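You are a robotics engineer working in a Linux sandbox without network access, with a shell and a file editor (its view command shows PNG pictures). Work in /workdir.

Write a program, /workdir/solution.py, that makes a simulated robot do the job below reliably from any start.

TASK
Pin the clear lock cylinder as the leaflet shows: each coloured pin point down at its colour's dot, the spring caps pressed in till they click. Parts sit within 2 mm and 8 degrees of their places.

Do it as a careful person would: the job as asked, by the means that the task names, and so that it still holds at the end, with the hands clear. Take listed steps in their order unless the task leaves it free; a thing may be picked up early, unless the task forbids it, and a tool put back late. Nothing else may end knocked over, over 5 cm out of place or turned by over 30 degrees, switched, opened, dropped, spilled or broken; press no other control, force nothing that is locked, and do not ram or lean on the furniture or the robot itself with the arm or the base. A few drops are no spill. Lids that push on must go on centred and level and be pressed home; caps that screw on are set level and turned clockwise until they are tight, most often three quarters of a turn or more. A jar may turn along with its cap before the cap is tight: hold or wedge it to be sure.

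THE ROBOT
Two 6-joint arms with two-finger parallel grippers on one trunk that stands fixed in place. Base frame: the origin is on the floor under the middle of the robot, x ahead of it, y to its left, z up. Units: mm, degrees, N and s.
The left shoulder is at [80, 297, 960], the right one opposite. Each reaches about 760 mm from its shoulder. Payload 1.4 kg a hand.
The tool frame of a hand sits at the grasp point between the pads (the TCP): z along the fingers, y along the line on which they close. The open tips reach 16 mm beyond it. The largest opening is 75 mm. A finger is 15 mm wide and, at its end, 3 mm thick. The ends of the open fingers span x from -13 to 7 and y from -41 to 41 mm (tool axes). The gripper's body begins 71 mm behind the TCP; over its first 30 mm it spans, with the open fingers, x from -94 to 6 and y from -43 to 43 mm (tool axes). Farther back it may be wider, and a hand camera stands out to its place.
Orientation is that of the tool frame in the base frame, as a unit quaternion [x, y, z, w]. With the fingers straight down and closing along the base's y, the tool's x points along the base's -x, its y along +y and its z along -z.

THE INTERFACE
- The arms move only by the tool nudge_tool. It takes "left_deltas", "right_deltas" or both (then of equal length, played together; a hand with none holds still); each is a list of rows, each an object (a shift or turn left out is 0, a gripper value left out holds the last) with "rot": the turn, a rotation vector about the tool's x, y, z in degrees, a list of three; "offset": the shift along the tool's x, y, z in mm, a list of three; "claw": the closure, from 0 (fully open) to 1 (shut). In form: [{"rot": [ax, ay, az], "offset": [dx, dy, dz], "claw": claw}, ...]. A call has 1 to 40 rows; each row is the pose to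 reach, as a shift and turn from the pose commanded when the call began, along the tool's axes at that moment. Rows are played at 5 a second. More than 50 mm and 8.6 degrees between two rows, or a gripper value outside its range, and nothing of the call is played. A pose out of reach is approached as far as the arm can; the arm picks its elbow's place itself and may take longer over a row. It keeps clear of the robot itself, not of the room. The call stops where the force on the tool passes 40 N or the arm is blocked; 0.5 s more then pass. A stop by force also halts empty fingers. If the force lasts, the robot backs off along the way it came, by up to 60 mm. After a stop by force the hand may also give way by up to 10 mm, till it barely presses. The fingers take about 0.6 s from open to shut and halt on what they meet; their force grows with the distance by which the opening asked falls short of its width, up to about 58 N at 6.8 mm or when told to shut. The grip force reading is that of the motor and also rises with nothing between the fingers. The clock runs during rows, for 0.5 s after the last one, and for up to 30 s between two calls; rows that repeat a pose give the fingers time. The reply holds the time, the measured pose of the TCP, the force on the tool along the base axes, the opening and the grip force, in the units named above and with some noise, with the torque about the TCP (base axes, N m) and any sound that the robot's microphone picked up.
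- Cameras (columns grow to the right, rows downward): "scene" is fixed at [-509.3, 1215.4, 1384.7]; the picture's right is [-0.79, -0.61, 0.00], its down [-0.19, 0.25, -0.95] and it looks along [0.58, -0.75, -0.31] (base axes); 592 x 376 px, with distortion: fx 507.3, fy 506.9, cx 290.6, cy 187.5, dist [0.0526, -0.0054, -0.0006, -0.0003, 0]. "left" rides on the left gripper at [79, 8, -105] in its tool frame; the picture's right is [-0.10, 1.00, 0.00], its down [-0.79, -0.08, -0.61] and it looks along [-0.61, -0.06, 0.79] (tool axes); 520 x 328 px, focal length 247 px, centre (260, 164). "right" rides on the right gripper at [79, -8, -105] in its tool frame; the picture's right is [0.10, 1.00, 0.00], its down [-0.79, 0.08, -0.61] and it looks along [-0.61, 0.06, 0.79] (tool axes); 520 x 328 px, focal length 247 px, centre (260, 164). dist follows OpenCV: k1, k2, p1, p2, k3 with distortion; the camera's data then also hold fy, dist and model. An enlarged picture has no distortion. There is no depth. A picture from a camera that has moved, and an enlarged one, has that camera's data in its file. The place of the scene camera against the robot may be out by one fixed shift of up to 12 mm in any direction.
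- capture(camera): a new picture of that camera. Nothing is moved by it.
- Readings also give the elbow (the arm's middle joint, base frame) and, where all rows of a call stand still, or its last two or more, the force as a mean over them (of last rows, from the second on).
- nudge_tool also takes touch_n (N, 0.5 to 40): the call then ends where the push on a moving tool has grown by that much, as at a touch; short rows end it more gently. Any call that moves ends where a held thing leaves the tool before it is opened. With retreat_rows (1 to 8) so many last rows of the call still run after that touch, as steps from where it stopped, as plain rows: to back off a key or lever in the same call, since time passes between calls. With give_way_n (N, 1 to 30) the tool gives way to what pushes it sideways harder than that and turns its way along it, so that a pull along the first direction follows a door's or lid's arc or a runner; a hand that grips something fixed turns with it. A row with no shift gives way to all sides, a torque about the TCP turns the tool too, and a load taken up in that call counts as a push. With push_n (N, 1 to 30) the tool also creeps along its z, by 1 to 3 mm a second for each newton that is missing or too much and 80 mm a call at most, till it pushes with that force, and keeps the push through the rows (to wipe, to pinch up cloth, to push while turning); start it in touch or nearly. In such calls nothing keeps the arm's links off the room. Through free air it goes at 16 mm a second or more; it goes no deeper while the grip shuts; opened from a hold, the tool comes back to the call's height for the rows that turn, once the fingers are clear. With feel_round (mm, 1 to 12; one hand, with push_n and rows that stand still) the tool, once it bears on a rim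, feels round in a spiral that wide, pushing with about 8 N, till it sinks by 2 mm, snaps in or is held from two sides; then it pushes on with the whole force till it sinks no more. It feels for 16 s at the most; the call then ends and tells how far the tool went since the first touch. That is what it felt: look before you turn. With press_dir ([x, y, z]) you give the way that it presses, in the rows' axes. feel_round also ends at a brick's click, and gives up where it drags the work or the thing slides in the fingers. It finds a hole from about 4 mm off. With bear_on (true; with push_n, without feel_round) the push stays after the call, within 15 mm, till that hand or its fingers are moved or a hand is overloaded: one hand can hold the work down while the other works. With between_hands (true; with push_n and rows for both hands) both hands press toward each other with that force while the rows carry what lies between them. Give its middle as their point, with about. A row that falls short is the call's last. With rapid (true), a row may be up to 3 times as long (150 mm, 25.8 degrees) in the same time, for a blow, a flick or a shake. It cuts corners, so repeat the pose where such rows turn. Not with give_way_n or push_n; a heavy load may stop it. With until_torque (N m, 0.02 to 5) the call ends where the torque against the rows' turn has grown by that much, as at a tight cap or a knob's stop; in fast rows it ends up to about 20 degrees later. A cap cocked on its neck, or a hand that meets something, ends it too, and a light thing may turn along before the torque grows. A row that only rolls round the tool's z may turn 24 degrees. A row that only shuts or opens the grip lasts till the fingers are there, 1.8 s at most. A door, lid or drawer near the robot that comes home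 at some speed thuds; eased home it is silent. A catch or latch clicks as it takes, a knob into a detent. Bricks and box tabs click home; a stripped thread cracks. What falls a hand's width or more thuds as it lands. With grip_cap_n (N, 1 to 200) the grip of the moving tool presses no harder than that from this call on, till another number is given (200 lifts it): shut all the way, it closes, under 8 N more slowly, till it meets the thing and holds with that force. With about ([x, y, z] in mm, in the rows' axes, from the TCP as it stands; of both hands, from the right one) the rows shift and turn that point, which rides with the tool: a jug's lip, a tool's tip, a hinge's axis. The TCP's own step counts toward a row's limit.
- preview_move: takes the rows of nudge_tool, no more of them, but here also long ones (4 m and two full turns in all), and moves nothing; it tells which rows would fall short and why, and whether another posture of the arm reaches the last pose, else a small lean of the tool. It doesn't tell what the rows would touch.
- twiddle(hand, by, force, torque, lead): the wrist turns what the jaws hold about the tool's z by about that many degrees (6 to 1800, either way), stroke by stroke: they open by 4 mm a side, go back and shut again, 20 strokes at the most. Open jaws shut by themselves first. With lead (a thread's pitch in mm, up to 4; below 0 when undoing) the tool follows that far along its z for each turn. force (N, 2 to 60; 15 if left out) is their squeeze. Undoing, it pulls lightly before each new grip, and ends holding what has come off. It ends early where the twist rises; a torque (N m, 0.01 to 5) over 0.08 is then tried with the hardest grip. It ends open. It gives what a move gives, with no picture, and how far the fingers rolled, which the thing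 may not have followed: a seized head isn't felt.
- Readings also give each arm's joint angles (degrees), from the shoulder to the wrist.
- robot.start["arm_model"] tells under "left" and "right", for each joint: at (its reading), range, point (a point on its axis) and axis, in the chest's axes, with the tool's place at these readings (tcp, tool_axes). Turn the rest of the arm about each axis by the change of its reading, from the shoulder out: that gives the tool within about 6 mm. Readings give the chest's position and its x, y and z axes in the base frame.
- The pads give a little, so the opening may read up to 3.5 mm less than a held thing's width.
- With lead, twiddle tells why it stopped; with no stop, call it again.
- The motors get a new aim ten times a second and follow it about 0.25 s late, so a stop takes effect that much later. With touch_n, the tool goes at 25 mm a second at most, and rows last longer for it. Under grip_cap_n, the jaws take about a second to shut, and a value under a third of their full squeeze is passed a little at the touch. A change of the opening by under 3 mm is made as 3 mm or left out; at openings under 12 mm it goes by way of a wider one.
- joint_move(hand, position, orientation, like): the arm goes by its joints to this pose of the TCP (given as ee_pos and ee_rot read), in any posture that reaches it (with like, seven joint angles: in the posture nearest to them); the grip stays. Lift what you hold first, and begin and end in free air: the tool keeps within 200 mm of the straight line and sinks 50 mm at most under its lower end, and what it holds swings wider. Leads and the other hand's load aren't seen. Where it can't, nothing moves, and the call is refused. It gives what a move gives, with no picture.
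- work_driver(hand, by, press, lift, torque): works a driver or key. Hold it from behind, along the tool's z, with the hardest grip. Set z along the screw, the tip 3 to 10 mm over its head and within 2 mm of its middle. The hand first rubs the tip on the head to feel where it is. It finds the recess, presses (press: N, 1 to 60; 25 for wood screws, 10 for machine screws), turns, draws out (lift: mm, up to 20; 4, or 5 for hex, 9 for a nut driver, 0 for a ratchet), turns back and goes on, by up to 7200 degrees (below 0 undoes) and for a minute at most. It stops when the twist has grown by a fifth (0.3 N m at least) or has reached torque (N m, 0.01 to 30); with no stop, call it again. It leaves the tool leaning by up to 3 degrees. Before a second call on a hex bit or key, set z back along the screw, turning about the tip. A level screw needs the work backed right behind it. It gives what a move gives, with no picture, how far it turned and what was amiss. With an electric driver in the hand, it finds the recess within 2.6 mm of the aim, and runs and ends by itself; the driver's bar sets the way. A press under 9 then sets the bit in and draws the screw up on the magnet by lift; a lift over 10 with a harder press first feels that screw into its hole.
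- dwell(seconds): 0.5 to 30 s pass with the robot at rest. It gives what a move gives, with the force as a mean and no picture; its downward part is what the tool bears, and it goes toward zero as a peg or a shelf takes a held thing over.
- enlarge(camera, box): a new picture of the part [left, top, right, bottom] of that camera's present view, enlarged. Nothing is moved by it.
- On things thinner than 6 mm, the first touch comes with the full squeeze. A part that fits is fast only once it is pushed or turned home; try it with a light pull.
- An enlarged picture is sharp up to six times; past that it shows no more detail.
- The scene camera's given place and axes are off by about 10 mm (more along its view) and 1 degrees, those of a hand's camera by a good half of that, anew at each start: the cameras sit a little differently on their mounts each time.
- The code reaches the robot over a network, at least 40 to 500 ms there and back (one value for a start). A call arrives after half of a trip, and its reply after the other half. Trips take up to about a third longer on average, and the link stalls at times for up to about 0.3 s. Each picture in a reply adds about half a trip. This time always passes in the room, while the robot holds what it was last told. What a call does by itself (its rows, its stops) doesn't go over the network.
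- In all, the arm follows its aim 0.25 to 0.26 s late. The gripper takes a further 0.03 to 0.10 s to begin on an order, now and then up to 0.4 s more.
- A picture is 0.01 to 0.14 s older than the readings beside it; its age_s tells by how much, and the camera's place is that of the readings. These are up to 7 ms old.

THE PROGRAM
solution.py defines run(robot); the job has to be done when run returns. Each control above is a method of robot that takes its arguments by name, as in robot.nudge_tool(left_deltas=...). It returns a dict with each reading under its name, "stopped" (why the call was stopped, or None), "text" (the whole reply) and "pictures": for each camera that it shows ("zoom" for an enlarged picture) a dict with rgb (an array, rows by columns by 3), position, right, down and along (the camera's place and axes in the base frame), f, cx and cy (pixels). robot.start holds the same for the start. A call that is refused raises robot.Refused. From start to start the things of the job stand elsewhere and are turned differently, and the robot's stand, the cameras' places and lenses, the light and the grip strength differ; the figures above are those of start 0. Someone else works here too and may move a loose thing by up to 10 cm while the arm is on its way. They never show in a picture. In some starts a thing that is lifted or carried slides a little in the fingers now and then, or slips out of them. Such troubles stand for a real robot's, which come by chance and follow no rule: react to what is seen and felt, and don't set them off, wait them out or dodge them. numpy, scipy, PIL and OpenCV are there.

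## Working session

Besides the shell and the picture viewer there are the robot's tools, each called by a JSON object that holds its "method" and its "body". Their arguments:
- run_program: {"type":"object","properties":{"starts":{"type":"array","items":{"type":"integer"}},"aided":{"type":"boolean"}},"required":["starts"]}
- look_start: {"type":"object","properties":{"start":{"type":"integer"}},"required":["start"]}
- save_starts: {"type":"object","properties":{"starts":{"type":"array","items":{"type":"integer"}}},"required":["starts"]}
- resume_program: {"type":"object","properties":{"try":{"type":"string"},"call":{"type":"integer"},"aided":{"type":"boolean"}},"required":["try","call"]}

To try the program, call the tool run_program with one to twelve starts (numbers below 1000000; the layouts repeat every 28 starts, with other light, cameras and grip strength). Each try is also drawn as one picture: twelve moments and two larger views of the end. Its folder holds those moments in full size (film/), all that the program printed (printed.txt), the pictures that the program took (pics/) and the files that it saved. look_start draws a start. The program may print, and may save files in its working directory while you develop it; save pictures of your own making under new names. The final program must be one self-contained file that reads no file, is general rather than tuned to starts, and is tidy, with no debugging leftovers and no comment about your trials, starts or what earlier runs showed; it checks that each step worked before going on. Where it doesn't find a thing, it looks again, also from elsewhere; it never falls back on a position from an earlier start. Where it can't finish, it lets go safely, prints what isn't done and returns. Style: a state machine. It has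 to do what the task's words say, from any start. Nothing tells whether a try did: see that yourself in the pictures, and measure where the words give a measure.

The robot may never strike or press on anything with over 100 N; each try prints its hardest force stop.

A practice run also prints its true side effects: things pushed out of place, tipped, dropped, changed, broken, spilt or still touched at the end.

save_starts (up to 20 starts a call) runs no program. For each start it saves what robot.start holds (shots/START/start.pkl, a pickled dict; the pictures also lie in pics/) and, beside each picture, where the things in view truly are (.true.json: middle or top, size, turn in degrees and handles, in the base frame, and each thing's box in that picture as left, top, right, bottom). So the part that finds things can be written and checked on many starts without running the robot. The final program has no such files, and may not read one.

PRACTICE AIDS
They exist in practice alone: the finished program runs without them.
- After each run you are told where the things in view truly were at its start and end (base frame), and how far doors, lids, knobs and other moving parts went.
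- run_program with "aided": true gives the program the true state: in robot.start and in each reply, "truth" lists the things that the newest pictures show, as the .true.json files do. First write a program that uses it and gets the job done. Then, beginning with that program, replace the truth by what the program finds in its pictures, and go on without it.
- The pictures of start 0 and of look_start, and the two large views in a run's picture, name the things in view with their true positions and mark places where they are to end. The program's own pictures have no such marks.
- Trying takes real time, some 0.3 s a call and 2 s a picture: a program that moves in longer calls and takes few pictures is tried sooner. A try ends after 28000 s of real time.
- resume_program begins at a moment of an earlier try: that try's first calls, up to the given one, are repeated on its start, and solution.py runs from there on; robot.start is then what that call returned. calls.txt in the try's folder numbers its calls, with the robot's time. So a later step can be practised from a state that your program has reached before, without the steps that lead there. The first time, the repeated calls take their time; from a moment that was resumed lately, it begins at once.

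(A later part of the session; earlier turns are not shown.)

```bash
cd /workdir && cat src/b_edges.py src/c_room.py
```

```text
# ---------------------------------------------------------------- pictures and edge fitting


class View:
    """One picture, with the camera's pose and the pixels that the hand hides."""

    def __init__(self, picture, camera=None, hidden=()):
        self.rgb = picture['rgb']
        self.f = picture['f']
        self.centre = np.array([picture['cx'], picture['cy']]) - .5
        self.size = np.array(self.rgb.shape[1::-1])
        self.camera = camera
        self.free = np.ones(self.rgb.shape[:2], np.uint8)
        for body in hidden:
            hull = cv2.convexHull(np.clip(self.pixels(body), -2e4, 2e4).astype(np.int32))
            cv2.fillConvexPoly(self.free, hull, 0)

    @property
    def eye(self):
        return self.camera[:3, 3]

    def smooth(self):
        return cv2.GaussianBlur(self.rgb.astype(np.float32), (0, 0), .8)

    def pixels(self, local):
        return local[..., :2] / np.maximum(local[..., 2:], 1) * self.f + self.centre

    def project(self, points):
        return self.pixels((np.asarray(points) - self.eye) @ self.camera[:3, :3])

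    def ray(self, pixel):
        flat = (np.asarray(pixel, float) - self.centre) / self.f
        return unit(np.concatenate([flat, np.ones_like(flat[..., :1])], -1) @ self.camera[:3, :3].T)

    def at_height(self, pixel, z):
        ray = self.ray(pixel)
        return self.eye + ray * ((z - self.eye[2]) / np.minimum(ray[..., 2], -1e-3))[..., None]

    def scale(self, point):
        """Pixels to the millimetre at a point."""
        return self.f / np.maximum((np.asarray(point) - self.eye) @ self.camera[:3, 2], 1)

    def shows(self, pixel, margin=3):
        inside = ((pixel > margin) & (pixel < self.size - 1 - margin)).all(-1)
        index = np.clip(pixel, 0, self.size - 1).astype(int)
        return inside & (self.free[index[..., 1], index[..., 0]] > 0)


def sample(image, pixels):
    pixels = np.asarray(pixels, np.float32)
    flat = pixels.reshape(-1, 2)
    padded = np.resize(flat, (len(flat) // 512 + 1, 512, 2))
    values = cv2.remap(image, padded, None, cv2.INTER_LINEAR, borderMode=cv2.BORDER_REPLICATE)
    values = values.reshape(-1, *image.shape[2:])[:len(flat)]
    return values.reshape(*pixels.shape[:-1], *image.shape[2:])


def behind(points, eye, boxes):
    """Which points a box (low corner, high corner) hides from the eye."""
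    boxes = np.asarray(boxes, float)
    way = (eye - points)[:, None] + 1e-9
    a = (boxes[:, :3] + .3 - points[:, None]) / way
    b = (boxes[:, 3:] - .3 - points[:, None]) / way
    near, far = np.minimum(a, b).max(2), np.maximum(a, b).min(2)
    return ((near < far) & (far > 0) & (near < 1)).any(1)


class Edges:
    """Points on a model's edges: place, tangent, brighter side and the two faces' normals."""

    def __init__(self):
        self.rows = np.zeros((0, 5, 3))

    def add(self, points, tangents, faces, bright=(0, 0, 0)):
        new = np.stack(np.broadcast_arrays(points, unit(tangents), bright, faces[0], faces[-1]), 1)
        self.rows = np.concatenate([self.rows, new])

    def line(self, a, b, count, faces, bright=(0, 0, 0)):
        points = np.linspace(a, b, count + 2)[1:-1]
        self.add(points, np.subtract(b, a), faces, bright)

    def circle(self, middle, radius, normal, count, outside=0):
        a = np.arange(count)[:, None] * 2 * np.pi / count
        u = unit(np.cross(normal, (.3, .5, .8)))
        out = np.cos(a) * u + np.sin(a) * np.cross(normal, u)
        self.add(middle + radius * out, np.cross(normal, out), [normal], outside * out)

    def box(self, box, spacing, outside=0, uprights=0):
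        x0, y0, _, x1, y1, z = box
        corners, sides = [(x0, y0), (x1, y0), (x1, y1), (x0, y1)], [-EY, EX, EY, -EX]
        for i in range(4):
            a, b = np.array([*corners[i], z]), np.array([*corners[i - 3], z])
            self.line(a, b, max(1, int(norm(a - b) / spacing)), [EZ, sides[i]], outside * sides[i])
            if uprights:
                self.line([*corners[i], MAT_Z + 5], a, uprights, [sides[i - 1], sides[i]])

    def facing(self, eye):
        toward = eye - self.rows[:, :1]
        return self.rows[((toward * self.rows[:, 3:]).sum(2) > 0).any(1), :3]


SCREENS = [*HOLDER_BLOCKS, RACK_BLOCK, *POSTS, PLINTH, TOWER, block(LOCK_X, 40, 29, 64, 78)]


def kit_edges():
    edges = Edges()
    edges.box((BOARD[0] + 1, BOARD[2] + 1, 0, BOARD[1] - 1, BOARD[3] - 1, MAT_Z), 12, 1)
    for box in HOLDER_BLOCKS:
        edges.box(box, 8, -1)
    for box in [RACK_BLOCK, *POSTS]:
        edges.box(box, 8, -1, 4)
    for x, y in HOLDERS:
        edges.circle((x, y, HOLDER_Z), 6.5, EZ, 10, 1)
    for x, y in RACK:
        edges.circle((x, y, RACK_Z), 6.3, EZ, 8, 1)
    edges.box(PLINTH, 12)
    edges.box(TOWER, 6)
    for y in CHAMBERS:
        edges.circle((DOT_X, y, DOT_Z), 5, EZ, 12, -1)
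        edges.circle((LOCK_X, y, LOCK_TOP), 6.3, EZ, 12)
    for y, normal in ((LOCK_FRONT, -EY), (LOCK_BACK, EY)):
        edges.circle((LOCK_X, y, BORE_Z), BORE_R, normal, 24)
        for s in (-1, 1):
            edges.line((LOCK_X + s * 14, y, 92), (LOCK_X + s * 14, y, LOCK_TOP), 7, [normal])
            edges.line((LOCK_X + s * 34, y, 23), (LOCK_X + s * 34, y, BORE_Z), 6, [normal])
    return edges


KIT_EDGES = kit_edges()


class Trace:
    """A rigid model's edges in one view. place(x) takes them into the camera's frame."""

    STEP = .5

    def __init__(self, view, image, rows, place, x):
        self.view, self.place = view, place
        frame = place(x)
        at = view.pixels(apply(frame, rows[:, 0]))
        seen = view.shows(at)
        rows, self.at = rows[seen], at[seen]
        self.points = rows[:, 0]
        along = unit(view.pixels(apply(frame, rows[:, 0] + .1 * rows[:, 1])) - self.at)
        self.across, self.along = along[:, ::-1] * (1, -1), along
        bright = view.pixels(apply(frame, rows[:, 0] + .1 * rows[:, 2])) - self.at
        self.sign = np.sign((bright * self.across).sum(1)) * rows[:, 2].any(1)
        self.slopes = np.stack([self.offsets(x + .01 * e) / .01 for e in np.eye(len(x))], 1)
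        self.image = image

    def offsets(self, x):
        moved = self.view.pixels(apply(self.place(x), self.points))
        return ((moved - self.at) * self.across).sum(1)

    def contrast(self, reach):
        """Edge strength across each point, from -reach to reach pixels."""
        steps = np.arange(-reach - self.STEP, reach + 1.1 * self.STEP, self.STEP)
        line = self.at[:, None] + self.across[:, None] * steps[:, None]
        values = sum(sample(self.image, line + k * self.along[:, None]) for k in (-1.2, 0, 1.2)) / 3
        strength = norm(values[:, 2:] - values[:, :-2])
        rising = values[:, 2:].max(2) - values[:, :-2].max(2)
        return strength * np.where(rising * self.sign[:, None] < 0, .1, 1)


def best_guess(contrast, slopes, spread, reach, draws=500):
    """Searches the prior for the step that lays most points on edges."""
    rng = np.random.default_rng(0)
    ridge = np.maximum(contrast - .7 * cv2.blur(contrast, (17, 1)), 0)
    reward = (ridge / (ridge + 5)).astype(np.float32)
    pick = rng.permutation(len(slopes))[:260]
    reward, slopes = reward[pick], slopes[pick]
    root, rows = np.linalg.cholesky(spread), np.arange(len(pick))
    best = np.zeros((1, len(spread)))
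    for width in (1, .5, .25, .12):
        tries = best[rng.integers(len(best), size=draws)]
        tries = np.vstack([best, tries + width * rng.normal(size=tries.shape)])
        blurred = cv2.GaussianBlur(reward, (0, 1), max(1, width * reach * .3), sigmaY=.1)
        index = np.rint((tries @ root.T @ slopes.T + reach) / Trace.STEP).astype(int)
        within = (index >= 0) & (index < reward.shape[1])
        score = (blurred[rows, np.clip(index, 0, reward.shape[1] - 1)] * within).mean(1)
        best = tries[np.argsort(.002 * (tries**2).sum(1) - score)[:12]]
    return root @ best[0]


def nearest_edges(contrast, reach):
    """For each point the offset of its edge and how much that edge counts."""
    steps = np.arange(contrast.shape[1]) * Trace.STEP - reach
    left, middle, right = contrast[:, :-2], contrast[:, 1:-1], contrast[:, 2:]
    merit = np.sqrt(middle) * (middle >= left) * (middle > right) * np.exp(-(steps[1:-1] / reach)**2)
    rows, peak = np.arange(len(contrast)), merit.argmax(1)
    a, b, c = left[rows, peak], middle[rows, peak], right[rows, peak]
    fine = np.clip(.5 * (a - c) / np.minimum(a - 2 * b + c, -1e-6), -1, 1)
    return steps[peak + 1] + Trace.STEP * fine, np.clip((b - 3) / 10, 0, 1) * (merit.max(1) > 0)


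def fit_edges(views, outline, place, spread, search=True, slack=.7):
    """Fits a model to edges in the views.

    x is the model's unknown step, with prior covariance spread; place(x, view) is the model's
    pose in the view's camera and outline(eye, x, view) its edges as seen from there.
    Returns x, the information that the pictures gave, and the share of points on edges.
    """
    x, images = np.zeros(len(spread)), [view.smooth() for view in views]

    def trace():
        traces = [Trace(view, image, outline(inv(place(x, view))[:3, 3], x, view),
                        lambda step, view=view: place(step, view), x)
                  for view, image in zip(views, images)]
        return traces, np.concatenate([t.slopes for t in traces])

    traces, slopes = trace()
    if len(slopes) < 12:
        return x, np.zeros_like(spread), 0.
    doubt = np.percentile(np.sqrt((slopes @ spread * slopes).sum(1)), 80)
    if search and doubt > .8:
        reach = int(np.clip(3 * doubt, 3, 30))
        x = best_guess(np.concatenate([t.contrast(reach) for t in traces]), slopes, spread, reach)
    for reach in (4, 3, 2, 2):
        traces, slopes = trace()
        if len(slopes) < 12:
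            return x, np.zeros_like(spread), 0.
        miss, trust = nearest_edges(np.concatenate([t.contrast(reach) for t in traces]), reach)
        step = np.zeros_like(x)
        for _ in range(3):
            left = miss - slopes @ step
            weight = trust / (1 + (left / (.5 * reach * slack))**2)**2 / slack**2
            information = slopes.T @ (slopes * weight[:, None])
            step = np.linalg.solve(information + inv(spread),
                                   slopes.T @ (weight * miss) - inv(spread) @ x)
        x = x + step
    return x, information, float(np.mean(np.sqrt(trust) * (np.abs(left) < 1.2 * slack)))


def fit_camera(views, camera, spread):
    """Corrects a camera's pose by the kit's fixed edges."""
    def outline(eye, x, view):
        rows = KIT_EDGES.facing(eye)
        rows = rows[view.shows(view.pixels(apply(place(x, view), rows[:, 0])))]
        return rows[~behind(rows[:, 0], eye, SCREENS)]

    def place(x, view):
        return inv(camera @ twist(x))

    return fit_edges(views, outline, place, spread)


def round_spots(view):
    """Small ellipses in a picture: column, row, long diameter, and whether dark inside."""
    value = cv2.resize(view.smooth().max(2), None, fx=2, fy=2, interpolation=cv2.INTER_CUBIC)
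    found = []
    for level in range(50, 240, 18):
        contours, nesting = cv2.findContours((value > level).astype(np.uint8), cv2.RETR_CCOMP,
                                             cv2.CHAIN_APPROX_NONE)
        for k, contour in enumerate(contours):
            if not 18 < len(contour) < 200:
                continue
            middle, axes, slant = cv2.fitEllipse(contour)
            if not 4 < min(axes) > max(axes) / 4:
                continue
            radii = norm((contour[:, 0] - middle) @ turn([0, 0, slant])[:2, :2] * 2 / axes)
            if np.abs(radii - 1).max() * min(axes) < 2.4:
                found.append((*(np.array(middle) - .5) / 2, max(axes) / 2, nesting[0, k, 3] >= 0))
    found, spots = np.array(found).reshape(-1, 4), []
    while len(found):
        same = norm(found[:, :2] - found[0, :2]) < 2
        if same.sum() > 1:
            spots.append(np.median(found[same], 0))
        found = found[~same]
    return np.array(spots).reshape(-1, 4)


MARKS = np.array([(x, y, HOLDER_Z) for x, y in HOLDERS] + [(x, y, RACK_Z) for x, y in RACK]
                 + [(DOT_X, y, DOT_Z) for y in CHAMBERS], float)
MARK_IS_HOLE = MARKS[:, 0] != DOT_X


def find_kit(view):
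    """The camera's pose from the kit's holes and dots, given only its rough height and slope."""
    spots, guesses = round_spots(view), {}
    alike = (spots[:, 3:] == MARK_IS_HOLE)
    loose = np.diag(1 / np.array([30, 30, 30, 4, 4, 4.])**2)
    for spot, mark in zip(*np.nonzero(alike)):
        start = shifted(view.camera, MARKS[mark] - view.at_height(spots[spot, :2], MARKS[mark, 2]))
        if not 7 < spots[spot, 2] * apply(inv(start), MARKS[mark])[2] / view.f < 18:
            continue
        x = np.zeros(6)
        for reach in (8, 8, 6, 4, 2):
            at, *moved = [view.pixels(apply(inv(start @ twist(x + .01 * e)), MARKS))
                          for e in np.eye(7, 6, -1)]
            i, j = np.nonzero(alike & (norm(spots[:, None, :2] - at) < reach))
            if len(i) < 3:
                break
            slopes = ((np.stack(moved, -1) - at[..., None]) / .01)[j].reshape(-1, 6)
            x = x + np.linalg.solve(slopes.T @ slopes + loose,
                                    slopes.T @ (spots[i, :2] - at[j]).ravel() - loose @ x)
        if len(i) >= 7:
            guesses[tuple(i), tuple(j)] = start @ twist(x)
    best, best_share = None, .45
    for pairs in sorted(guesses, key=lambda pairs: -len(pairs[0]))[:4]:
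        x, _, share = fit_camera([view], guesses[pairs], np.diag([2, 2, 2, .4, .4, .4])**2)
        if share > best_share:
            best, best_share = guesses[pairs] @ twist(x), share
    return best
# ---------------------------------------------------------------- the hand and the room round it

FULL_GAP = 75
FINGER_FACE = 6.3
FINGER_Z = np.array([-60, -50, -40, -13.7, 15.5])
FINGER_THICK = np.array([25, 23, 18.95, 8, 2.55])
FINGER_BACK = np.array([-94, -70, -52, -26, -3.])
FINGER_TIP = FINGER_Z[-1]


def hand_hulls(gap, margin):
    """Convex pieces of the hand, in tool axes."""
    hulls = [np.array(list(itertools.product((-94, 10), (-50, 50), (-58, -100))), float)]
    for side in (-1, 1):
        slices = [[(x, side * y, z + margin * (z == FINGER_TIP))
                   for x in (back - margin, FINGER_FACE + margin)
                   for y in (gap / 2 - margin, gap / 2 + thick + margin)]
                  for z, thick, back in zip(FINGER_Z, FINGER_THICK, FINGER_BACK)]
        hulls += [np.array(a + b) for a, b in zip(slices, slices[1:])]
    return hulls


def finger_edges(gap):
    """The fingers' outline as their own camera sees it."""
    edges = Edges()
    for side in (-1, 1):
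        def at(z, share=1.):
            return FINGER_FACE, side * (gap / 2 + share * np.interp(z, FINGER_Z, FINGER_THICK)), z
        edges.line(at(-40), at(-16), 14, [EX])
        edges.line(at(-12), at(13), 20, [EX])
        edges.line(at(14.5, .2), at(14.5, .7), 6, [EX])
    return edges.rows[:, :3]


@functools.cache
def hand_balls(gap):
    """Balls (x, y, z, radius) that fill the fingers, the gripper's body and the camera."""
    balls = []
    for z in (14.5, 11, 7, 2, -4, -11, -18, -26, -36, -48):
        radius = max(1.5, np.interp(z, FINGER_Z, FINGER_THICK) / 2)
        front, back = FINGER_FACE - radius, np.interp(z, FINGER_Z, FINGER_BACK) + radius
        for x in np.linspace(front, back, 2 + int((front - back) / (3 + radius))):
            balls += [(x, side * (gap / 2 + radius), z, radius) for side in (-1, 1)]
    balls += [(x, y, -70, 14) for x in (-2, -29, -56, -83) for y in (-44, -15, 15, 44)]
    balls += [(-44, 0, z, 42) for z in (-105, -140, -175)]
    balls += [(x, 0, -118, 14) for x in (10, 35, 60)] + [(87, y, -115, 20) for y in (-6, 6)]
    return np.array(balls)


def link_balls(root, q):
    """Balls that fill an arm's links, from the elbow to the wrist."""
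    elbow, fore, _, wrist = (root @ link_frames(q))[2:, :3, 3]
    points = np.vstack([np.linspace(elbow, fore, 6), (fore + wrist) / 2])
    return np.c_[points, np.full(len(points), 48)]


def carried(frames, balls):
    """Balls given in a frame, or in each of a stack of frames, as the kit sees them."""
    points = balls[:, :3] @ np.swapaxes(frames[..., :3, :3], -1, -2) + frames[..., None, :3, 3]
    return np.concatenate([points, np.broadcast_to(balls[:, 3:], points[..., :1].shape)], -1)


FIXTURES = np.array([*HOLDER_BLOCKS, RACK_BLOCK, *POSTS, PLINTH, TOWER,
                     block(LOCK_X, 40, 34, 65, 76), block(LOCK_X, 40, 26, 65, 88),
                     block(CRADLE_X, -242, 30, 5, 17), block(CRADLE_X, -145, 30, 5, 17),
                     (BOARD[0], BOARD[2], 0, BOARD[1], BOARD[3], MAT_Z)], float)
LEAFLET_FOOT, LEAFLET_FACE = np.array([152, 0, 0]), unit([-.9, 0, .43])


def clearance(balls, rods=(), boxes=FIXTURES, far=30):
    """The least distance of each set of balls from bench, leaflet, boxes and rods.

    A rod is (middle, axis, half length, radius). Distances beyond far are not told apart.
    """
    points, radii = balls[..., :3].astype(np.float32), balls[..., 3]
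    room = np.minimum(points[..., 2], (points - LEAFLET_FOOT) @ LEAFLET_FACE)
    low = (points - radii[..., None]).reshape(-1, 3).min(0) - far
    high = (points + radii[..., None]).reshape(-1, 3).max(0) + far
    for box in np.asarray(boxes, np.float32):
        if (box[:3] < high).all() and (box[3:] > low).all():
            beyond = np.maximum(box[:3] - points, points - box[3:])
            room = np.minimum(room, norm(np.maximum(beyond, 0)))
    for middle, axis, half, radius in rods:
        if (middle - half - radius < high).all() and (middle + half + radius > low).all():
            way = points - middle
            along = way @ axis
            across = np.sqrt(np.maximum((way**2).sum(-1) - along**2, 0))
            room = np.minimum(room, np.hypot(np.maximum(np.abs(along) - half, 0),
                                             np.maximum(across - radius, 0)))
    return np.minimum((room - radii).min(-1), far)
```

```bash
cd /workdir && cat src/d_arm.py
```

```text
# ---------------------------------------------------------------- one arm

STIFFNESS = np.radians([80, 80, 80, 12, 12, 12])       # N m for each degree of a joint


class Trouble(Exception):
    """A step did not work out."""


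class Arm:
    """One arm with its camera: learns where the hand truly is and moves it in the kit's frame."""

    # What the arm's readings leave out: joint zeros, camera mount, shoulder place, sag,
    # play, and a remainder that fades as the joints move on.
    ZERO, MOUNT, SHOULDER, SAG, PLAY, REST = (slice(6 * k, 6 * k + 6) for k in range(6))
    USUAL = np.r_[np.zeros(18), 0, .05, .02, .5, .4, 0, -.17, -.05, 0, -.03, -.03, -.06, np.zeros(6)]
    DOUBT = np.r_[.6, .6, .6, 3, 3, 3, 5, 5, 6, 1, 1, 1, 15, 15, 15, .4, .4, 4,
                  .001, .05, .1, .3, .3, .001, .08, .03, .03, .04, .04, .04,
                  .12, .05, .05, .1, .1, .1]

    def __init__(self, robot, name):
        self.robot, self.name = robot, name
        self.side = 1 if name == 'left' else -1
        start = robot.start
        first_joint = np.array(start['arm_model'][name]['point'][0]) * (1, 1, 0)
        self.shoulder = pose(at=np.round(start['chest position']) + first_joint)
        self.in_kit = None
        self.home = np.array([45 * self.side, 0, 100, 70, 0, 0.])
        self.errors, self.spread = self.USUAL.copy(), np.diag(self.DOUBT**2)
        self.friction = np.array([.25, .85, .55, .65, .5, .4])
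        self.droop = np.zeros(6)
        self.way = np.zeros(6)
        self.q = self.aim = self.joints(start)
        self.gap = start[name + '_finger_gap']
        self.reply = start
        picture = start['pictures'][name]
        axes = Rotation.from_matrix(np.array([picture[k] for k in ('right', 'down', 'along')]).T)
        self.mount = inv(self.read_pose(start)) @ pose(axes.as_matrix(), picture['position'])
        self.wide = View(picture)
        self.knows_fingers = False
        self.held = None

    # ---- readings

    def read_pose(self, reply):
        return pose(Rotation.from_quat(reply[self.name + '_ee_rot']).as_matrix(),
                    reply[self.name + '_ee_pos'])

    def joints(self, reply):
        """The joint angles, made finer by the tool's pose in the same reply."""
        a, s = reply[self.name + '_joint angles'], self.side
        q = np.array([-s * a[0], a[1], a[3], a[4], s * (a[5] - 90), -s * a[6]])
        model, read = self.shoulder @ forward(q), self.read_pose(reply)
        weight = 1 / np.array([.08, .08, .08, .04, .04, .04])
        miss = weight * np.r_[read[:3, 3] - model[:3, 3], turn_of(read @ inv(model))]
        slopes = jacobian(q) * weight[:, None]
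        return q + np.linalg.solve(slopes.T @ slopes + np.eye(6) / .035**2, slopes.T @ miss)

    def note(self, reply):
        q = self.joints(reply)
        moved = q - self.q
        self.way = np.clip(self.way + moved * (np.abs(moved) > .04) / .15, -1, 1)
        keep = np.ones(len(self.errors))
        keep[self.REST] = np.exp(-.01 - np.abs(moved) / 3 - np.abs(moved).max() / 20)
        self.errors = self.errors * keep
        self.spread = self.spread * np.outer(keep, keep) + np.diag((1 - keep**2) * self.DOUBT**2)
        self.q, self.gap, self.reply = q, reply[self.name + '_finger_gap'], reply

    def strain(self):
        """How far each joint is held off its aim, beyond what friction explains."""
        off = self.aim + self.droop - self.q
        return off - np.clip(off, -1.3 * self.friction, 1.3 * self.friction)

    # ---- where the hand truly is

    def bent(self, q, errors, torque):
        return (q + errors[self.ZERO] + errors[self.SAG] * torque + errors[self.PLAY] * self.way
                + errors[self.REST] - .07 * self.strain())

    def camera(self, errors=None, torque=None):
        errors = self.errors if errors is None else errors
        torque = gravity_torque(self.q) if torque is None else torque
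        return (self.in_kit @ twist(errors[self.SHOULDER]) @ forward(self.bent(self.q, errors, torque))
                @ self.mount @ twist(errors[self.MOUNT]))

    @property
    def root(self):
        return self.in_kit @ twist(self.errors[self.SHOULDER])

    @property
    def lens(self):
        """The camera's pose in the tool's frame."""
        return self.mount @ twist(self.errors[self.MOUNT])

    def tool(self, q=None):
        """The true pose of the tool, now or at other joint readings."""
        q = self.q if q is None else q
        return self.root @ forward(self.bent(q, self.errors, gravity_torque(q)))

    def solve(self, tool):
        """The joint readings at which the tool truly has a pose (roughly, for a stack of poses)."""
        q = inverse(inv(self.root) @ tool)
        near = q - self.errors[self.ZERO] if q.ndim == 1 and not np.isnan(q).any() else self.q
        return q - self.bent(0, self.errors, gravity_torque(near))

    def camera_slopes(self):
        torque = gravity_torque(self.q)
        back = inv(self.camera(torque=torque))
        steps = np.array([back @ self.camera(self.errors + .001 * e, torque)
                          for e in np.eye(len(self.errors))])
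        return np.c_[steps[:, :3, 3], np.degrees(steps[:, (2, 0, 1), (1, 2, 0)])].T / .001

    def learn(self, seen, information):
        """Takes a camera pose, found with this much information, into the arm's errors."""
        noise = inv(information + 1e-6 * np.eye(6)) + np.diag([.1, .1, .1, .02, .02, .02])**2
        before = self.errors
        for _ in range(3):
            slopes, step = self.camera_slopes(), inv(self.camera()) @ seen
            miss = np.r_[step[:3, 3], turn_of(step)]
            gain = self.spread @ slopes.T @ inv(slopes @ self.spread @ slopes.T + noise)
            self.errors = before + gain @ (miss + slopes @ (self.errors - before))
            if norm(miss) < 3:
                break
        self.spread = self.spread - gain @ slopes @ self.spread
        self.spread = (self.spread + self.spread.T) / 2

    # ---- looking

    def view_of(self, picture):
        margin = 1 if self.knows_fingers else 8
        hidden = [apply(inv(self.lens), hull) for hull in hand_hulls(self.gap, margin)]
        return View(picture, None if self.in_kit is None else self.camera(), hidden)

    def snap(self):
        return self.view_of(self.robot.capture(camera=self.name)['pictures'][self.name])

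    def enlarge(self, pixel, times):
        half = self.wide.size / times / 2
        middle = np.clip(pixel, half, self.wide.size - half)
        box = np.rint(np.r_[middle - half, middle + half]).astype(int).tolist()
        return self.view_of(self.robot.enlarge(camera=self.name, box=box)['pictures']['zoom'])

    def close_up(self, point, span):
        """An enlarged view, span mm high, round a point."""
        wide = self.wide
        wide.camera = self.camera()
        return self.enlarge(wide.project(point), np.clip(wide.size[1] / span / wide.scale(point), 1.2, 6))

    def locate(self, views):
        """Corrects the hand's place by views taken just now; tells whether they matched the kit."""
        slopes, camera = self.camera_slopes(), self.camera()
        spread = slopes @ self.spread @ slopes.T + np.diag([.15, .15, .15, .03, .03, .03])**2
        for widen in (1, 12):
            x, information, self.match = fit_camera(views, camera, spread * widen)
            if self.match > .42:
                break
        else:
            return False
        if widen > 1:
            self.spread[self.REST, self.REST] += widen * np.diag(self.DOUBT[self.REST]**2)
        unbiased = x + np.linalg.solve(information + 1e-3 * np.eye(6), inv(spread * widen) @ x)
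        self.learn(camera @ twist(unbiased), information)
        for view in views:
            view.camera = self.camera()
        return True

    def learn_fingers(self):
        """Finds how the camera sits on the hand from the fingers' outline, open and shut."""
        views = []
        for gap in (FULL_GAP, 20):
            self.grip(gap)
            views.append(self.enlarge((260, 185), 2.2))
            views[-1].free[:], views[-1].gap = 1, self.gap
        spread = self.spread[self.MOUNT, self.MOUNT]
        x, information, self.match = fit_edges(
            views, lambda eye, x, view: finger_edges(view.gap),
            lambda x, view: inv(self.mount @ twist(self.errors[self.MOUNT] + x)), spread)
        if self.match > .5:
            noise = inv(information + 1e-6 * np.eye(6)) + np.diag([.3, .1, .3, .02, .02, .02])**2
            gain = self.spread[:, self.MOUNT] @ inv(spread + noise)
            self.errors = self.errors + self.spread[:, self.MOUNT] @ inv(spread) @ x
            self.spread = self.spread - gain @ self.spread[self.MOUNT]
            self.knows_fingers = True

    def look(self):
        view = self.snap()
        self.locate([view])
        return view

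    # ---- moving

    def anchor(self):
        """Makes the present pose the commanded one, so that the aim is known exactly."""
        here = self.shoulder @ forward(self.q)
        self.aim = self.q
        try:
            self.note(self.robot.joint_move(
                hand=self.name, position=here[:3, 3].tolist(),
                orientation=Rotation.from_matrix(here[:3, :3]).as_quat().tolist(),
                like=self.reply[self.name + '_joint angles']))
        except self.robot.Refused:
            pass

    def play(self, aims, gap=None, **options):
        """Sends joint aims as rows; tells whether all of them were played."""
        aims = [row for a, b in zip([self.aim, *aims], aims)
                for row in np.linspace(a, b, 2 + int(stride(forward(a), forward(b)) / 45))[1:]]
        for first in range(0, len(aims), 40):
            batch, back = aims[first:first + 40], inv(forward(self.aim))
            steps = [back @ forward(aim) for aim in batch]
            rows = [dict(rot=turn_of(s).tolist(), offset=s[:3, 3].tolist()) for s in steps]
            if gap is not None:
                for row in rows:
                    row['claw'] = float(np.clip(1 - gap / FULL_GAP, 0, 1))
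            reply = self.robot.nudge_tool(**{self.name + '_deltas': rows}, **options)
            self.aim = batch[-1]
            self.note(reply)
            if reply['stopped'] or 'short by' in reply['text']:
                self.anchor()
                return False
        return True

    def follow(self, path, gap=None, push=np.zeros(6)):
        """Takes the joints along a path, aiming past it by what friction holds them back."""
        aims, at = [], self.q
        lead = np.clip((self.aim + self.droop - self.q) / self.friction, -.5, .5)
        path = np.array(path)
        moving = np.abs(path - at).max(0) > .03
        for k, q in enumerate(path):
            ahead = path[min(k + 1, len(path) - 1)] - at
            lead = np.where(moving & (np.abs(ahead) > .01), np.sign(ahead), lead)
            aims.append(q - self.droop + lead * self.friction + push)
            at = q
        return self.play(aims, gap)

    def travel(self, *stations, gap=None, pace=30):
        """Goes by the joints through other joint readings, easing in and out."""
        corners = np.vstack([np.linspace(a, b, 7)[:-1] for a, b in zip([self.q, *stations], stations)]
                            + [stations[-1]])
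        poses = [forward(q) for q in corners]
        gone = np.cumsum([0, *map(stride, poses, poses[1:])])
        marks = gone[-1] * eased(gone[-1] / pace)
        return self.follow(np.array([np.interp(marks, gone, joint) for joint in corners.T]).T, gap)

    def route(self, goal, room):
        """Stations on a free way to other joint readings; room(q) is the clearance along a path."""
        ends = min(room(self.q[None])[0], 14), min(room(goal[None])[0], 14)
        best, widest = [goal], -np.inf
        for lift, lower, home in [(0, 0, 0), (40, 0, 0), (0, 40, 0), (40, 40, 0), (100, 40, 0),
                                  (40, 100, 0), (160, 0, 0), (0, 160, 0), (160, 50, 0),
                                  (50, 160, 0), (160, 160, 0), (160, 160, 1)]:
            stations = [*self.risen(self.q, lift), *[self.home] * home,
                        *self.risen(goal, lower)[::-1], goal]
            path = np.vstack([np.linspace(a, b, 3 + int(np.abs(a - b).max() / 2))
                              for a, b in zip([self.q, *stations], stations)])
            tips = np.array([forward(q)[:3, 3] for q in path])
            wanted = np.minimum(14, np.minimum(ends[0] - 1.5 + .1 * norm(tips - tips[0]),
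                                               ends[1] - 1.5 + .1 * norm(tips - tips[-1])))
            spare = (room(path) - wanted).min()
            if spare > widest:
                best, widest = stations, spare
            if spare >= 0:
                break
        if widest < -8:
            raise Trouble(f'no free way for the {self.name} hand')
        return best

    def risen(self, q, height):
        """Joint readings on the way up from others, drawing in where the arm is too short."""
        stations, tool = [], forward(q)
        for _ in range(0, height, 20):
            tool = shifted(tool, 20 * EZ)
            for _ in range(12):
                if joint_room(inverse(tool)) > 0:
                    q = inverse(tool)
                    break
                tool = shifted(tool, -4 * unit(tool[:3, 3] * (1, 1, 0)))
            else:
                q = np.clip(q - (0, 2.5, 0, 0, 0, 0), JOINT_LOW, JOINT_HIGH)
                tool = forward(q)
            stations.append(q)
        return stations

    def balls(self):
        """The whole arm as it stands, for the other arm to keep clear of."""
        return np.vstack([carried(self.tool(), hand_balls(self.gap)[-41:]),
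                          carried(self.tool(), np.array([[-10, 0, -12, 22 + self.gap / 3]])),
                          link_balls(self.root, self.q)])

    def glide(self, goal, pace=12, gap=None):
        """Takes the tool along a straight line to a pose."""
        here = self.tool()
        rows = max(norm(goal[:3, 3] - here[:3, 3]) / pace, norm(turn_of(inv(here) @ goal)) / 4)
        path = [self.solve(between(here, goal, s)) for s in eased(rows)]
        if joint_room(np.array(path)).min() < -2.5:
            raise Trouble(f'the {self.name} hand cannot reach')
        return self.follow(path, gap)

    def miss(self, goal, point):
        here = self.tool()
        return np.r_[apply(goal, point) - apply(here, point), turn_of(goal @ inv(here))]

    def trim(self, goal, point=(0, 0, 0), within=(.6, .6, 1.2), turned=1.2, tries=6):
        """Works a point of the tool to its goal with the few joints that serve best.

        A joint at rest jumps when it breaks free, so each one that moves adds some scatter.
        """
        weight = 1 / np.r_[within, np.broadcast_to(turned, 3)]
        extra = np.zeros(6)
        for _ in range(tries):
            miss = self.miss(goal, point) * weight
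            if np.abs(miss).max() < 1:
                return True
            axes = np.kron(np.eye(2), self.root[:3, :3])
            step = fewest_joints(axes @ jacobian(self.q, point) * weight[:, None], miss,
                                 .17 * self.friction)
            before, way = self.q, np.sign(step)
            extra = np.where(extra * way > 0, extra, 0)
            resting = np.clip(self.aim + self.droop - self.q, -.5 * self.friction, .5 * self.friction)
            aim = self.q - self.droop + np.where(way, step + way * self.friction + extra, resting)
            if not self.play([aim - .5 * step, aim - .15 * step, aim]):
                return False
            extra += np.where((self.q - before) * way < .3 * np.abs(step), .2 * way * self.friction, 0)
        return np.abs(self.miss(goal, point) * weight).max() < 1

    def grip(self, gap, force=200):
        self.play([self.aim], gap, grip_cap_n=force)


def stride(a, b):
    """The size of a step between two poses in mm, a degree counting as six."""
    return max(norm(a[:3, 3] - b[:3, 3]), 6 * norm(turn_of(inv(a) @ b)))


def eased(rows):
    """Shares of a way that would take so many rows at full pace, with a soft start and end."""
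    count = int(np.ceil(rows)) + 3
    speed = np.minimum(1, np.minimum(np.arange(1, count + 1) / 2.5, np.arange(count, 0, -1) / 4.5))
    return np.cumsum(speed) / speed.sum()


def fewest_joints(slopes, miss, scatter):
    """The joint step with the least expected miss, counting each moved joint's scatter."""
    best, least = None, np.inf
    for chosen in list(itertools.product((0, 1), repeat=6))[1:]:
        used = slopes * chosen
        step = np.linalg.solve(used.T @ used + .02 * np.eye(6), used.T @ miss)
        stuck = np.abs(step) < 1.2 * scatter
        cost = ((miss - used @ step)**2).sum() + ((used * scatter * (1 + stuck))**2).sum()
        if cost < least:
            best, least = step, cost
    return best
```

```bash
cd /workdir && cat src/e_parts.py src/g_plan.py
```

```text
# ---------------------------------------------------------------- the loose parts
# A part's frame lies at the end that goes in first; z runs to its other end. For core and key,
# y is the side that must be up.

PROFILES = {colour: [(0, 2.5), (4, 6), (length - .8, 6), (length, 5.2)]
            for colour, length in PIN_LENGTH.items()}
PROFILES.update(driver=[(0, 4.5), (1.5, 6), (18.5, 6), (20, 4.5)],
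                cap=[(0, 5.1), (20, 5.1), (21, 6), (26.3, 6), (26.3, 8), (35.7, 8), (36.7, 7)],
                core=[(0, 22), (2.5, 24.7), (129.8, 24.7), (129.8, 28), (146, 28)])
KEYWAY = (3.6, -18.3, 8.3)                  # half width, floor and roof
KEY_HALF, KEY_SHOULDER, KEY_LENGTH = 3, 140, 199.5
BOW, BOW_R = np.array([0, -4.7, 172.5]), 27
KEY_LINES = [((-17.4, 6), (-17.4, 140)), ((6.8, 122), (6.8, 140)), ((12.3, 140), (12.3, 151)),
             ((-21.7, 140), (12.3, 140)), ((-17.4, 6), (-13, 0)), ((-13, 0), (-7.4, 0)),
             ((-7.4, 0), (-1.4, 6))]
ALONG_BORE = turn([90, 0, 0])


def round_edges(profile, eye):
    """The rims and flanks of a turned part that an eye sees."""
    edges = Edges()
    corners = np.array([(profile[0][0], 0), *profile, (profile[-1][0], 0)], float)
    normals = unit(np.diff(corners, axis=0))[:, ::-1] * (-1, 1)
    facing = np.arctan2(eye[1], eye[0])

    def outward(a):
        return np.stack([np.cos(facing + a), np.sin(facing + a), 0 * a], -1)

    for k, (z, radius) in enumerate(corners[1:-1]):
        out = outward(np.linspace(0, 2 * np.pi, int(14 + 1.5 * radius), endpoint=False))
        edges.add(z * EZ + radius * out, np.cross(EZ, out),
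                  [up * EZ + side * out for up, side in normals[k:k + 2]])
    for (z, radius), (end, next_radius) in zip(profile, profile[1:]):
        if radius == next_radius and norm(eye[:2]) > radius:
            for out in outward(np.arccos(radius / norm(eye[:2])) * np.array([-1, 1])):
                edges.line(z * EZ + radius * out, end * EZ + radius * out,
                           int(min(end - z, 20 + (end - z) / 2) / 1.5), [eye])
    rows = edges.facing(eye)
    steps = corners[:, 1].max() * np.linspace(.1, 5, 30)
    ahead = rows[:, :1] + unit(eye - rows[:, :1]) * steps[:, None]
    inside = norm(ahead[..., :2]) < np.interp(ahead[..., 2], *corners.T) - .15
    return rows[~inside.any(1)]


def core_edges(eye):
    edges, (half, floor, roof) = Edges(), KEYWAY
    slot = [(-half, floor, 146), (half, floor, 146), (half, roof, 146), (-half, roof, 146)]
    for a, b, count in zip(slot, slot[1:] + slot, (5, 20, 5, 20)):
        edges.line(a, b, count, [EZ])
    for side in (-1, 1):
        edges.line((1.5 * side, 28, 132), (1.5 * side, 28, 144), 12, [EY])
    return np.vstack([round_edges(PROFILES['core'], eye), edges.facing(eye)])


def key_edges(eye):
    """The key's outline, but for its cuts, which differ from lock to lock."""
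    edges, side = Edges(), np.sign(eye[0]) * EX
    for a, b in KEY_LINES:
        count = 4 + int(norm(np.subtract(a, b)) / 4)
        edges.line(KEY_HALF * side + (0, *a), KEY_HALF * side + (0, *b), count, [side])
    edges.circle(KEY_HALF * side + BOW + 13 * EZ, 7, side, 20)
    a = np.radians(np.arange(-135, 136, 6))[:, None]
    out = np.cos(a) * EZ + np.sin(a) * EY
    for face in (side, -side):
        edges.add(KEY_HALF * face + BOW + BOW_R * out, np.cross(EX, out), [face, out])
    for (a, b), out in zip(KEY_LINES[1:3] + KEY_LINES[5:], (EY, EY, -EZ, EY - EZ)):
        edges.line((0, *a) - KEY_HALF * side, (0, *b) - KEY_HALF * side, 6, [out])
    return edges.facing(eye)


class Part:
    """A loose part and its pose in the kit's frame."""

    def __init__(self, kind, frame):
        self.kind, self.frame = kind, frame
        self.small = kind not in ('core', 'key')
        self.length = KEY_LENGTH if kind == 'key' else PROFILES[kind][-1][0]

    @classmethod
    def at(cls, kind, middle, axis):
        part = cls(kind, pose(turn([0, 0, heading(axis) + 90]) @ turn([angle(axis, EZ), 0, 0]), middle))
        part.frame = shifted(part.frame, -part.length / 2 * part.axis)
        return part

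    @property
    def axis(self):
        return self.frame[:3, 2]

    @property
    def tip(self):
        return self.frame[:3, 3]

    @property
    def middle(self):
        return self.tip + self.length / 2 * self.axis

    def edges(self, eye):
        if self.small:
            return round_edges(PROFILES[self.kind], eye)
        return core_edges(eye) if self.kind == 'core' else key_edges(eye)

    def rods(self):
        if self.kind == 'key':
            return ([(apply(self.frame, BOW), self.frame[:3, 0], KEY_HALF, BOW_R)]
                    + [(apply(self.frame, (0, y, 75)), self.axis, 75, 4) for y in (-13, -5, 3)])
        profile = PROFILES[self.kind]
        return [(self.tip + (z + end) / 2 * self.axis, self.axis, (end - z) / 2, max(radius, other))
                for (z, radius), (end, other) in zip(profile, profile[1:]) if end > z]

    def balls(self):
        """Balls that roughly fill the part, in its own frame."""
        if self.kind == 'key':
            return np.array([(0, y, z, 4) for y in (-13, 3) for z in range(4, 200, 12)]
                            + [(0, -28, BOW[2], 4)])
        radius = PROFILES[self.kind][-2][1]
        return np.array([(0, 0, z, radius) for z in np.linspace(radius, self.length - radius, 6)])

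    def fit(self, views, spread, about=None, hidden=None):
        """The part moved to match the views, and the share of its edges that were found.

        spread is the covariance of its shift and turn in its own axes, about a point of it.
        """
        pivot = pose(at=self.length / 2 * EZ if about is None else about)

        def moved(x):
            return self.frame @ pivot @ twist(x) @ inv(pivot)

        def outline(eye, x, view):
            rows = self.edges(eye)
            points = apply(moved(x), rows[:, 0])
            seen = ~behind(points, view.eye, SCREENS)
            return rows[seen if hidden is None else seen & ~hidden(points, view.eye)]

        x, _, share = fit_edges(views, outline, lambda x, view: inv(view.camera) @ moved(x), spread,
                                slack=.9)
        return Part(self.kind, moved(x)), share
# ---------------------------------------------------------------- choosing grips and viewpoints

Grip = collections.namedtuple('Grip', 'frame width cost')
Plan = collections.namedtuple('Plan', 'cost arm part grip pick site put')


def pinch(axes, on_part, on_pads):
    """The tool's pose that brings a point between the pads to a point of the part."""
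    return pose(axes, np.subtract(on_part, axes @ on_pads))


@functools.cache
def grips(kind):
    """The ways to hold a part, as tool poses in its frame."""
    found, level = [], ALONG_BORE.T
    if kind == 'core':
        for tilt, lean in itertools.product(range(0, 60, 10), range(-40, 41, 8)):
            cost = abs(tilt - 35) / 20 + abs(lean) / 20
            found += [Grip(pinch(level @ attitude(way, tilt, lean), z * EZ, (-3, 0, 2)), width, cost + extra)
                      for way, z, width, extra in ((90, 140, 56, 1), (90, 144, 56, 3),
                                                   (90, 85, 49.4, 0), (-90, 75, 49.4, 0))]
    elif kind == 'key':
        found += [Grip(pinch(level @ attitude(90, tilt), BOW - 4 * EZ, (-3, 0, 2)), 2 * KEY_HALF,
                       abs(tilt - 35) / 20) for tilt in range(20, 61, 5)]
        for slant, tilt, deep in itertools.product((30, 35, 40), range(15, 55, 5), (8, 10)):
            axes = level @ attitude(0, tilt, slant)
            shoulder = ((0, 12.3, KEY_SHOULDER) - BOW) @ axes[:, 1]
            found.append(Grip(pinch(axes, BOW + (shoulder - BOW_R) / 2 * axes[:, 1], (0, 0, deep)),
                              shoulder + BOW_R, deep / 2 + abs(tilt - 25) / 20))
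    else:
        top, width = PROFILES[kind][-1][0], 2 * PROFILES[kind][-2][1]
        for tilt, down, shallow in itertools.product(range(-110, 151, 5), (1, 3, 5, 8), (0, 2, 4)):
            if down < 8 or kind != 'cap':
                cost = shallow + (5 - min(down, 5))**2 / 5 + abs(tilt - 25) / 25
                found.append(Grip(pinch(attitude(0, tilt), (top - down) * EZ, (1, 0, 9 + shallow)),
                                  width, cost))
    return found


class Site:
    """Where a part is to be let go: its poses there (one will do), and the way it comes in."""

    def __init__(self, frames, approach, mouth=None):
        self.frames, self.approach, self.mouth = np.array(frames), np.array(approach), mouth


SPINS = np.array([pose(turn([0, 0, a])) for a in range(0, 360, 10)])


def hole(x, y, z):
    return Site(shifted(SPINS, (x, y, z)), 14 * EZ, np.array([x, y, z], float))


def reach_of(grip):
    """How far a small part that stands upright reaches below the fingers."""
    balls = carried(grip, hand_balls(0)[:16])
    return (balls[..., 2] - balls[..., 3]).min(-1)


def sink_of(grip):
    """How deep into a hole the part is taken before it is let go."""
    return np.minimum(reach_of(grip) - 1.5, 14)


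def posture_cost(arm, tools, approach):
    """For a stack of poses, each reached by a straight approach: infinite where out of reach."""
    cost = 0
    for share in (0, 1):
        q = arm.solve(shifted(tools, share * approach))
        room = np.minimum(joint_room(q), np.nan_to_num(q[..., 2] - 22) / 2)
        cost = cost + np.where(room > 3, np.maximum(14 - room, 0)**2 / 30
                               + (q[..., 4] / 40)**2 + (q[..., 5] / 90)**2, np.inf)
    return cost


def crowding_cost(tools, approach, gap, rods):
    sweep = np.array([shifted(tools, share * approach) for share in (0, .3, 1)])
    room = clearance(carried(sweep, hand_balls(gap)), rods, far=6).min(0)
    return np.where(room > .4, np.maximum(5 - room, 0)**2 / 2, np.inf)


def opening(grip):
    return min(grip.width + 10, FULL_GAP)


def lift_of(part):
    return (28 if part.small else 45) * EZ


def best_plan(arm, part, site, rods, limit=np.inf):
    """The cheapest way for an arm to take a part to a site, if there is one under the limit."""
    options, best = grips(part.kind), None
    frames = np.array([grip.frame for grip in options])
    picks = (part.frame @ SPINS if part.small else part.frame[None]) @ frames[:, None]
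    puts = site.frames @ frames[:, None]
    own = np.array([grip.cost for grip in options])
    if part.small and site.mouth is not None:
        sink = sink_of(frames)
        puts[..., 2, 3] -= sink[:, None]
        own = own + np.where(sink > 5, np.maximum(10 - sink, 0)**2 / 3, np.inf)
    pick_cost = posture_cost(arm, picks, lift_of(part))
    put_cost = posture_cost(arm, puts, site.approach)
    least = own + pick_cost.min(1) + put_cost.min(1)
    for k in np.argsort(least):
        if least[k] >= limit:
            break
        cost, chosen = own[k], []
        for tools, costs, approach in ((picks[k], pick_cost[k], lift_of(part)),
                                       (puts[k], put_cost[k], site.approach)):
            hopeful = cost + costs < limit
            if not hopeful.any():
                break
            costs = costs[hopeful] + crowding_cost(tools[hopeful], approach, opening(options[k]), rods)
            cost += costs.min()
            chosen.append(tools[hopeful][costs.argmin()])
        if len(chosen) == 2 and cost < limit:
            best, limit = Plan(cost, arm, part, options[k], chosen[0], site, chosen[1]), cost
    return best


@functools.cache
def glances():
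    """Tool axes, each with a direction in the picture's free half and a share of the distance."""
    draws = np.random.default_rng(0).uniform((-170, -30, -45, -.6, -.42, .9),
                                             (170, 80, 45, .6, -.2, 1.5), (5000, 6))
    return (np.array([attitude(*draw[:3]) for draw in draws]),
            unit(np.c_[draws[:, 3:5], np.ones(len(draws))]), draws[:, 5])


def viewpoint(arm, point, distance, fault, rods, room=18):
    """Joint readings from which the camera sees a point; fault(eyes) rates the camera's places."""
    axes, sights, shares = glances()
    eyes = point - np.einsum('nij,nj->ni', axes @ arm.lens[:3, :3], sights) * shares[:, None] * distance
    tools = np.tile(np.eye(4), (len(axes), 1, 1))
    tools[:, :3, :3], tools[:, :3, 3] = axes, eyes - axes @ arm.lens[:3, 3]
    q = arm.solve(tools)
    cost = fault(eyes) + 20 * shares + np.abs(q - arm.q).max(1) / 12 + (q[:, 4] / 25)**2
    fit = (joint_room(q) > 5) & (q[:, 2] > 35) & (q[:, 2] < 150) & (tools[:, 2, 3] > 70)
    order = np.nonzero(fit)[0][np.argsort(cost[fit])]
    for some in np.array_split(order, 1 + len(order) // 40) if len(order) else []:
        free = clearance(carried(tools[some], hand_balls(arm.gap)), rods, far=room + 1) > room
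        if free.any():
            return q[some[free.argmax()]]
    raise Trouble(f'the {arm.name} camera finds no place to look from')
```

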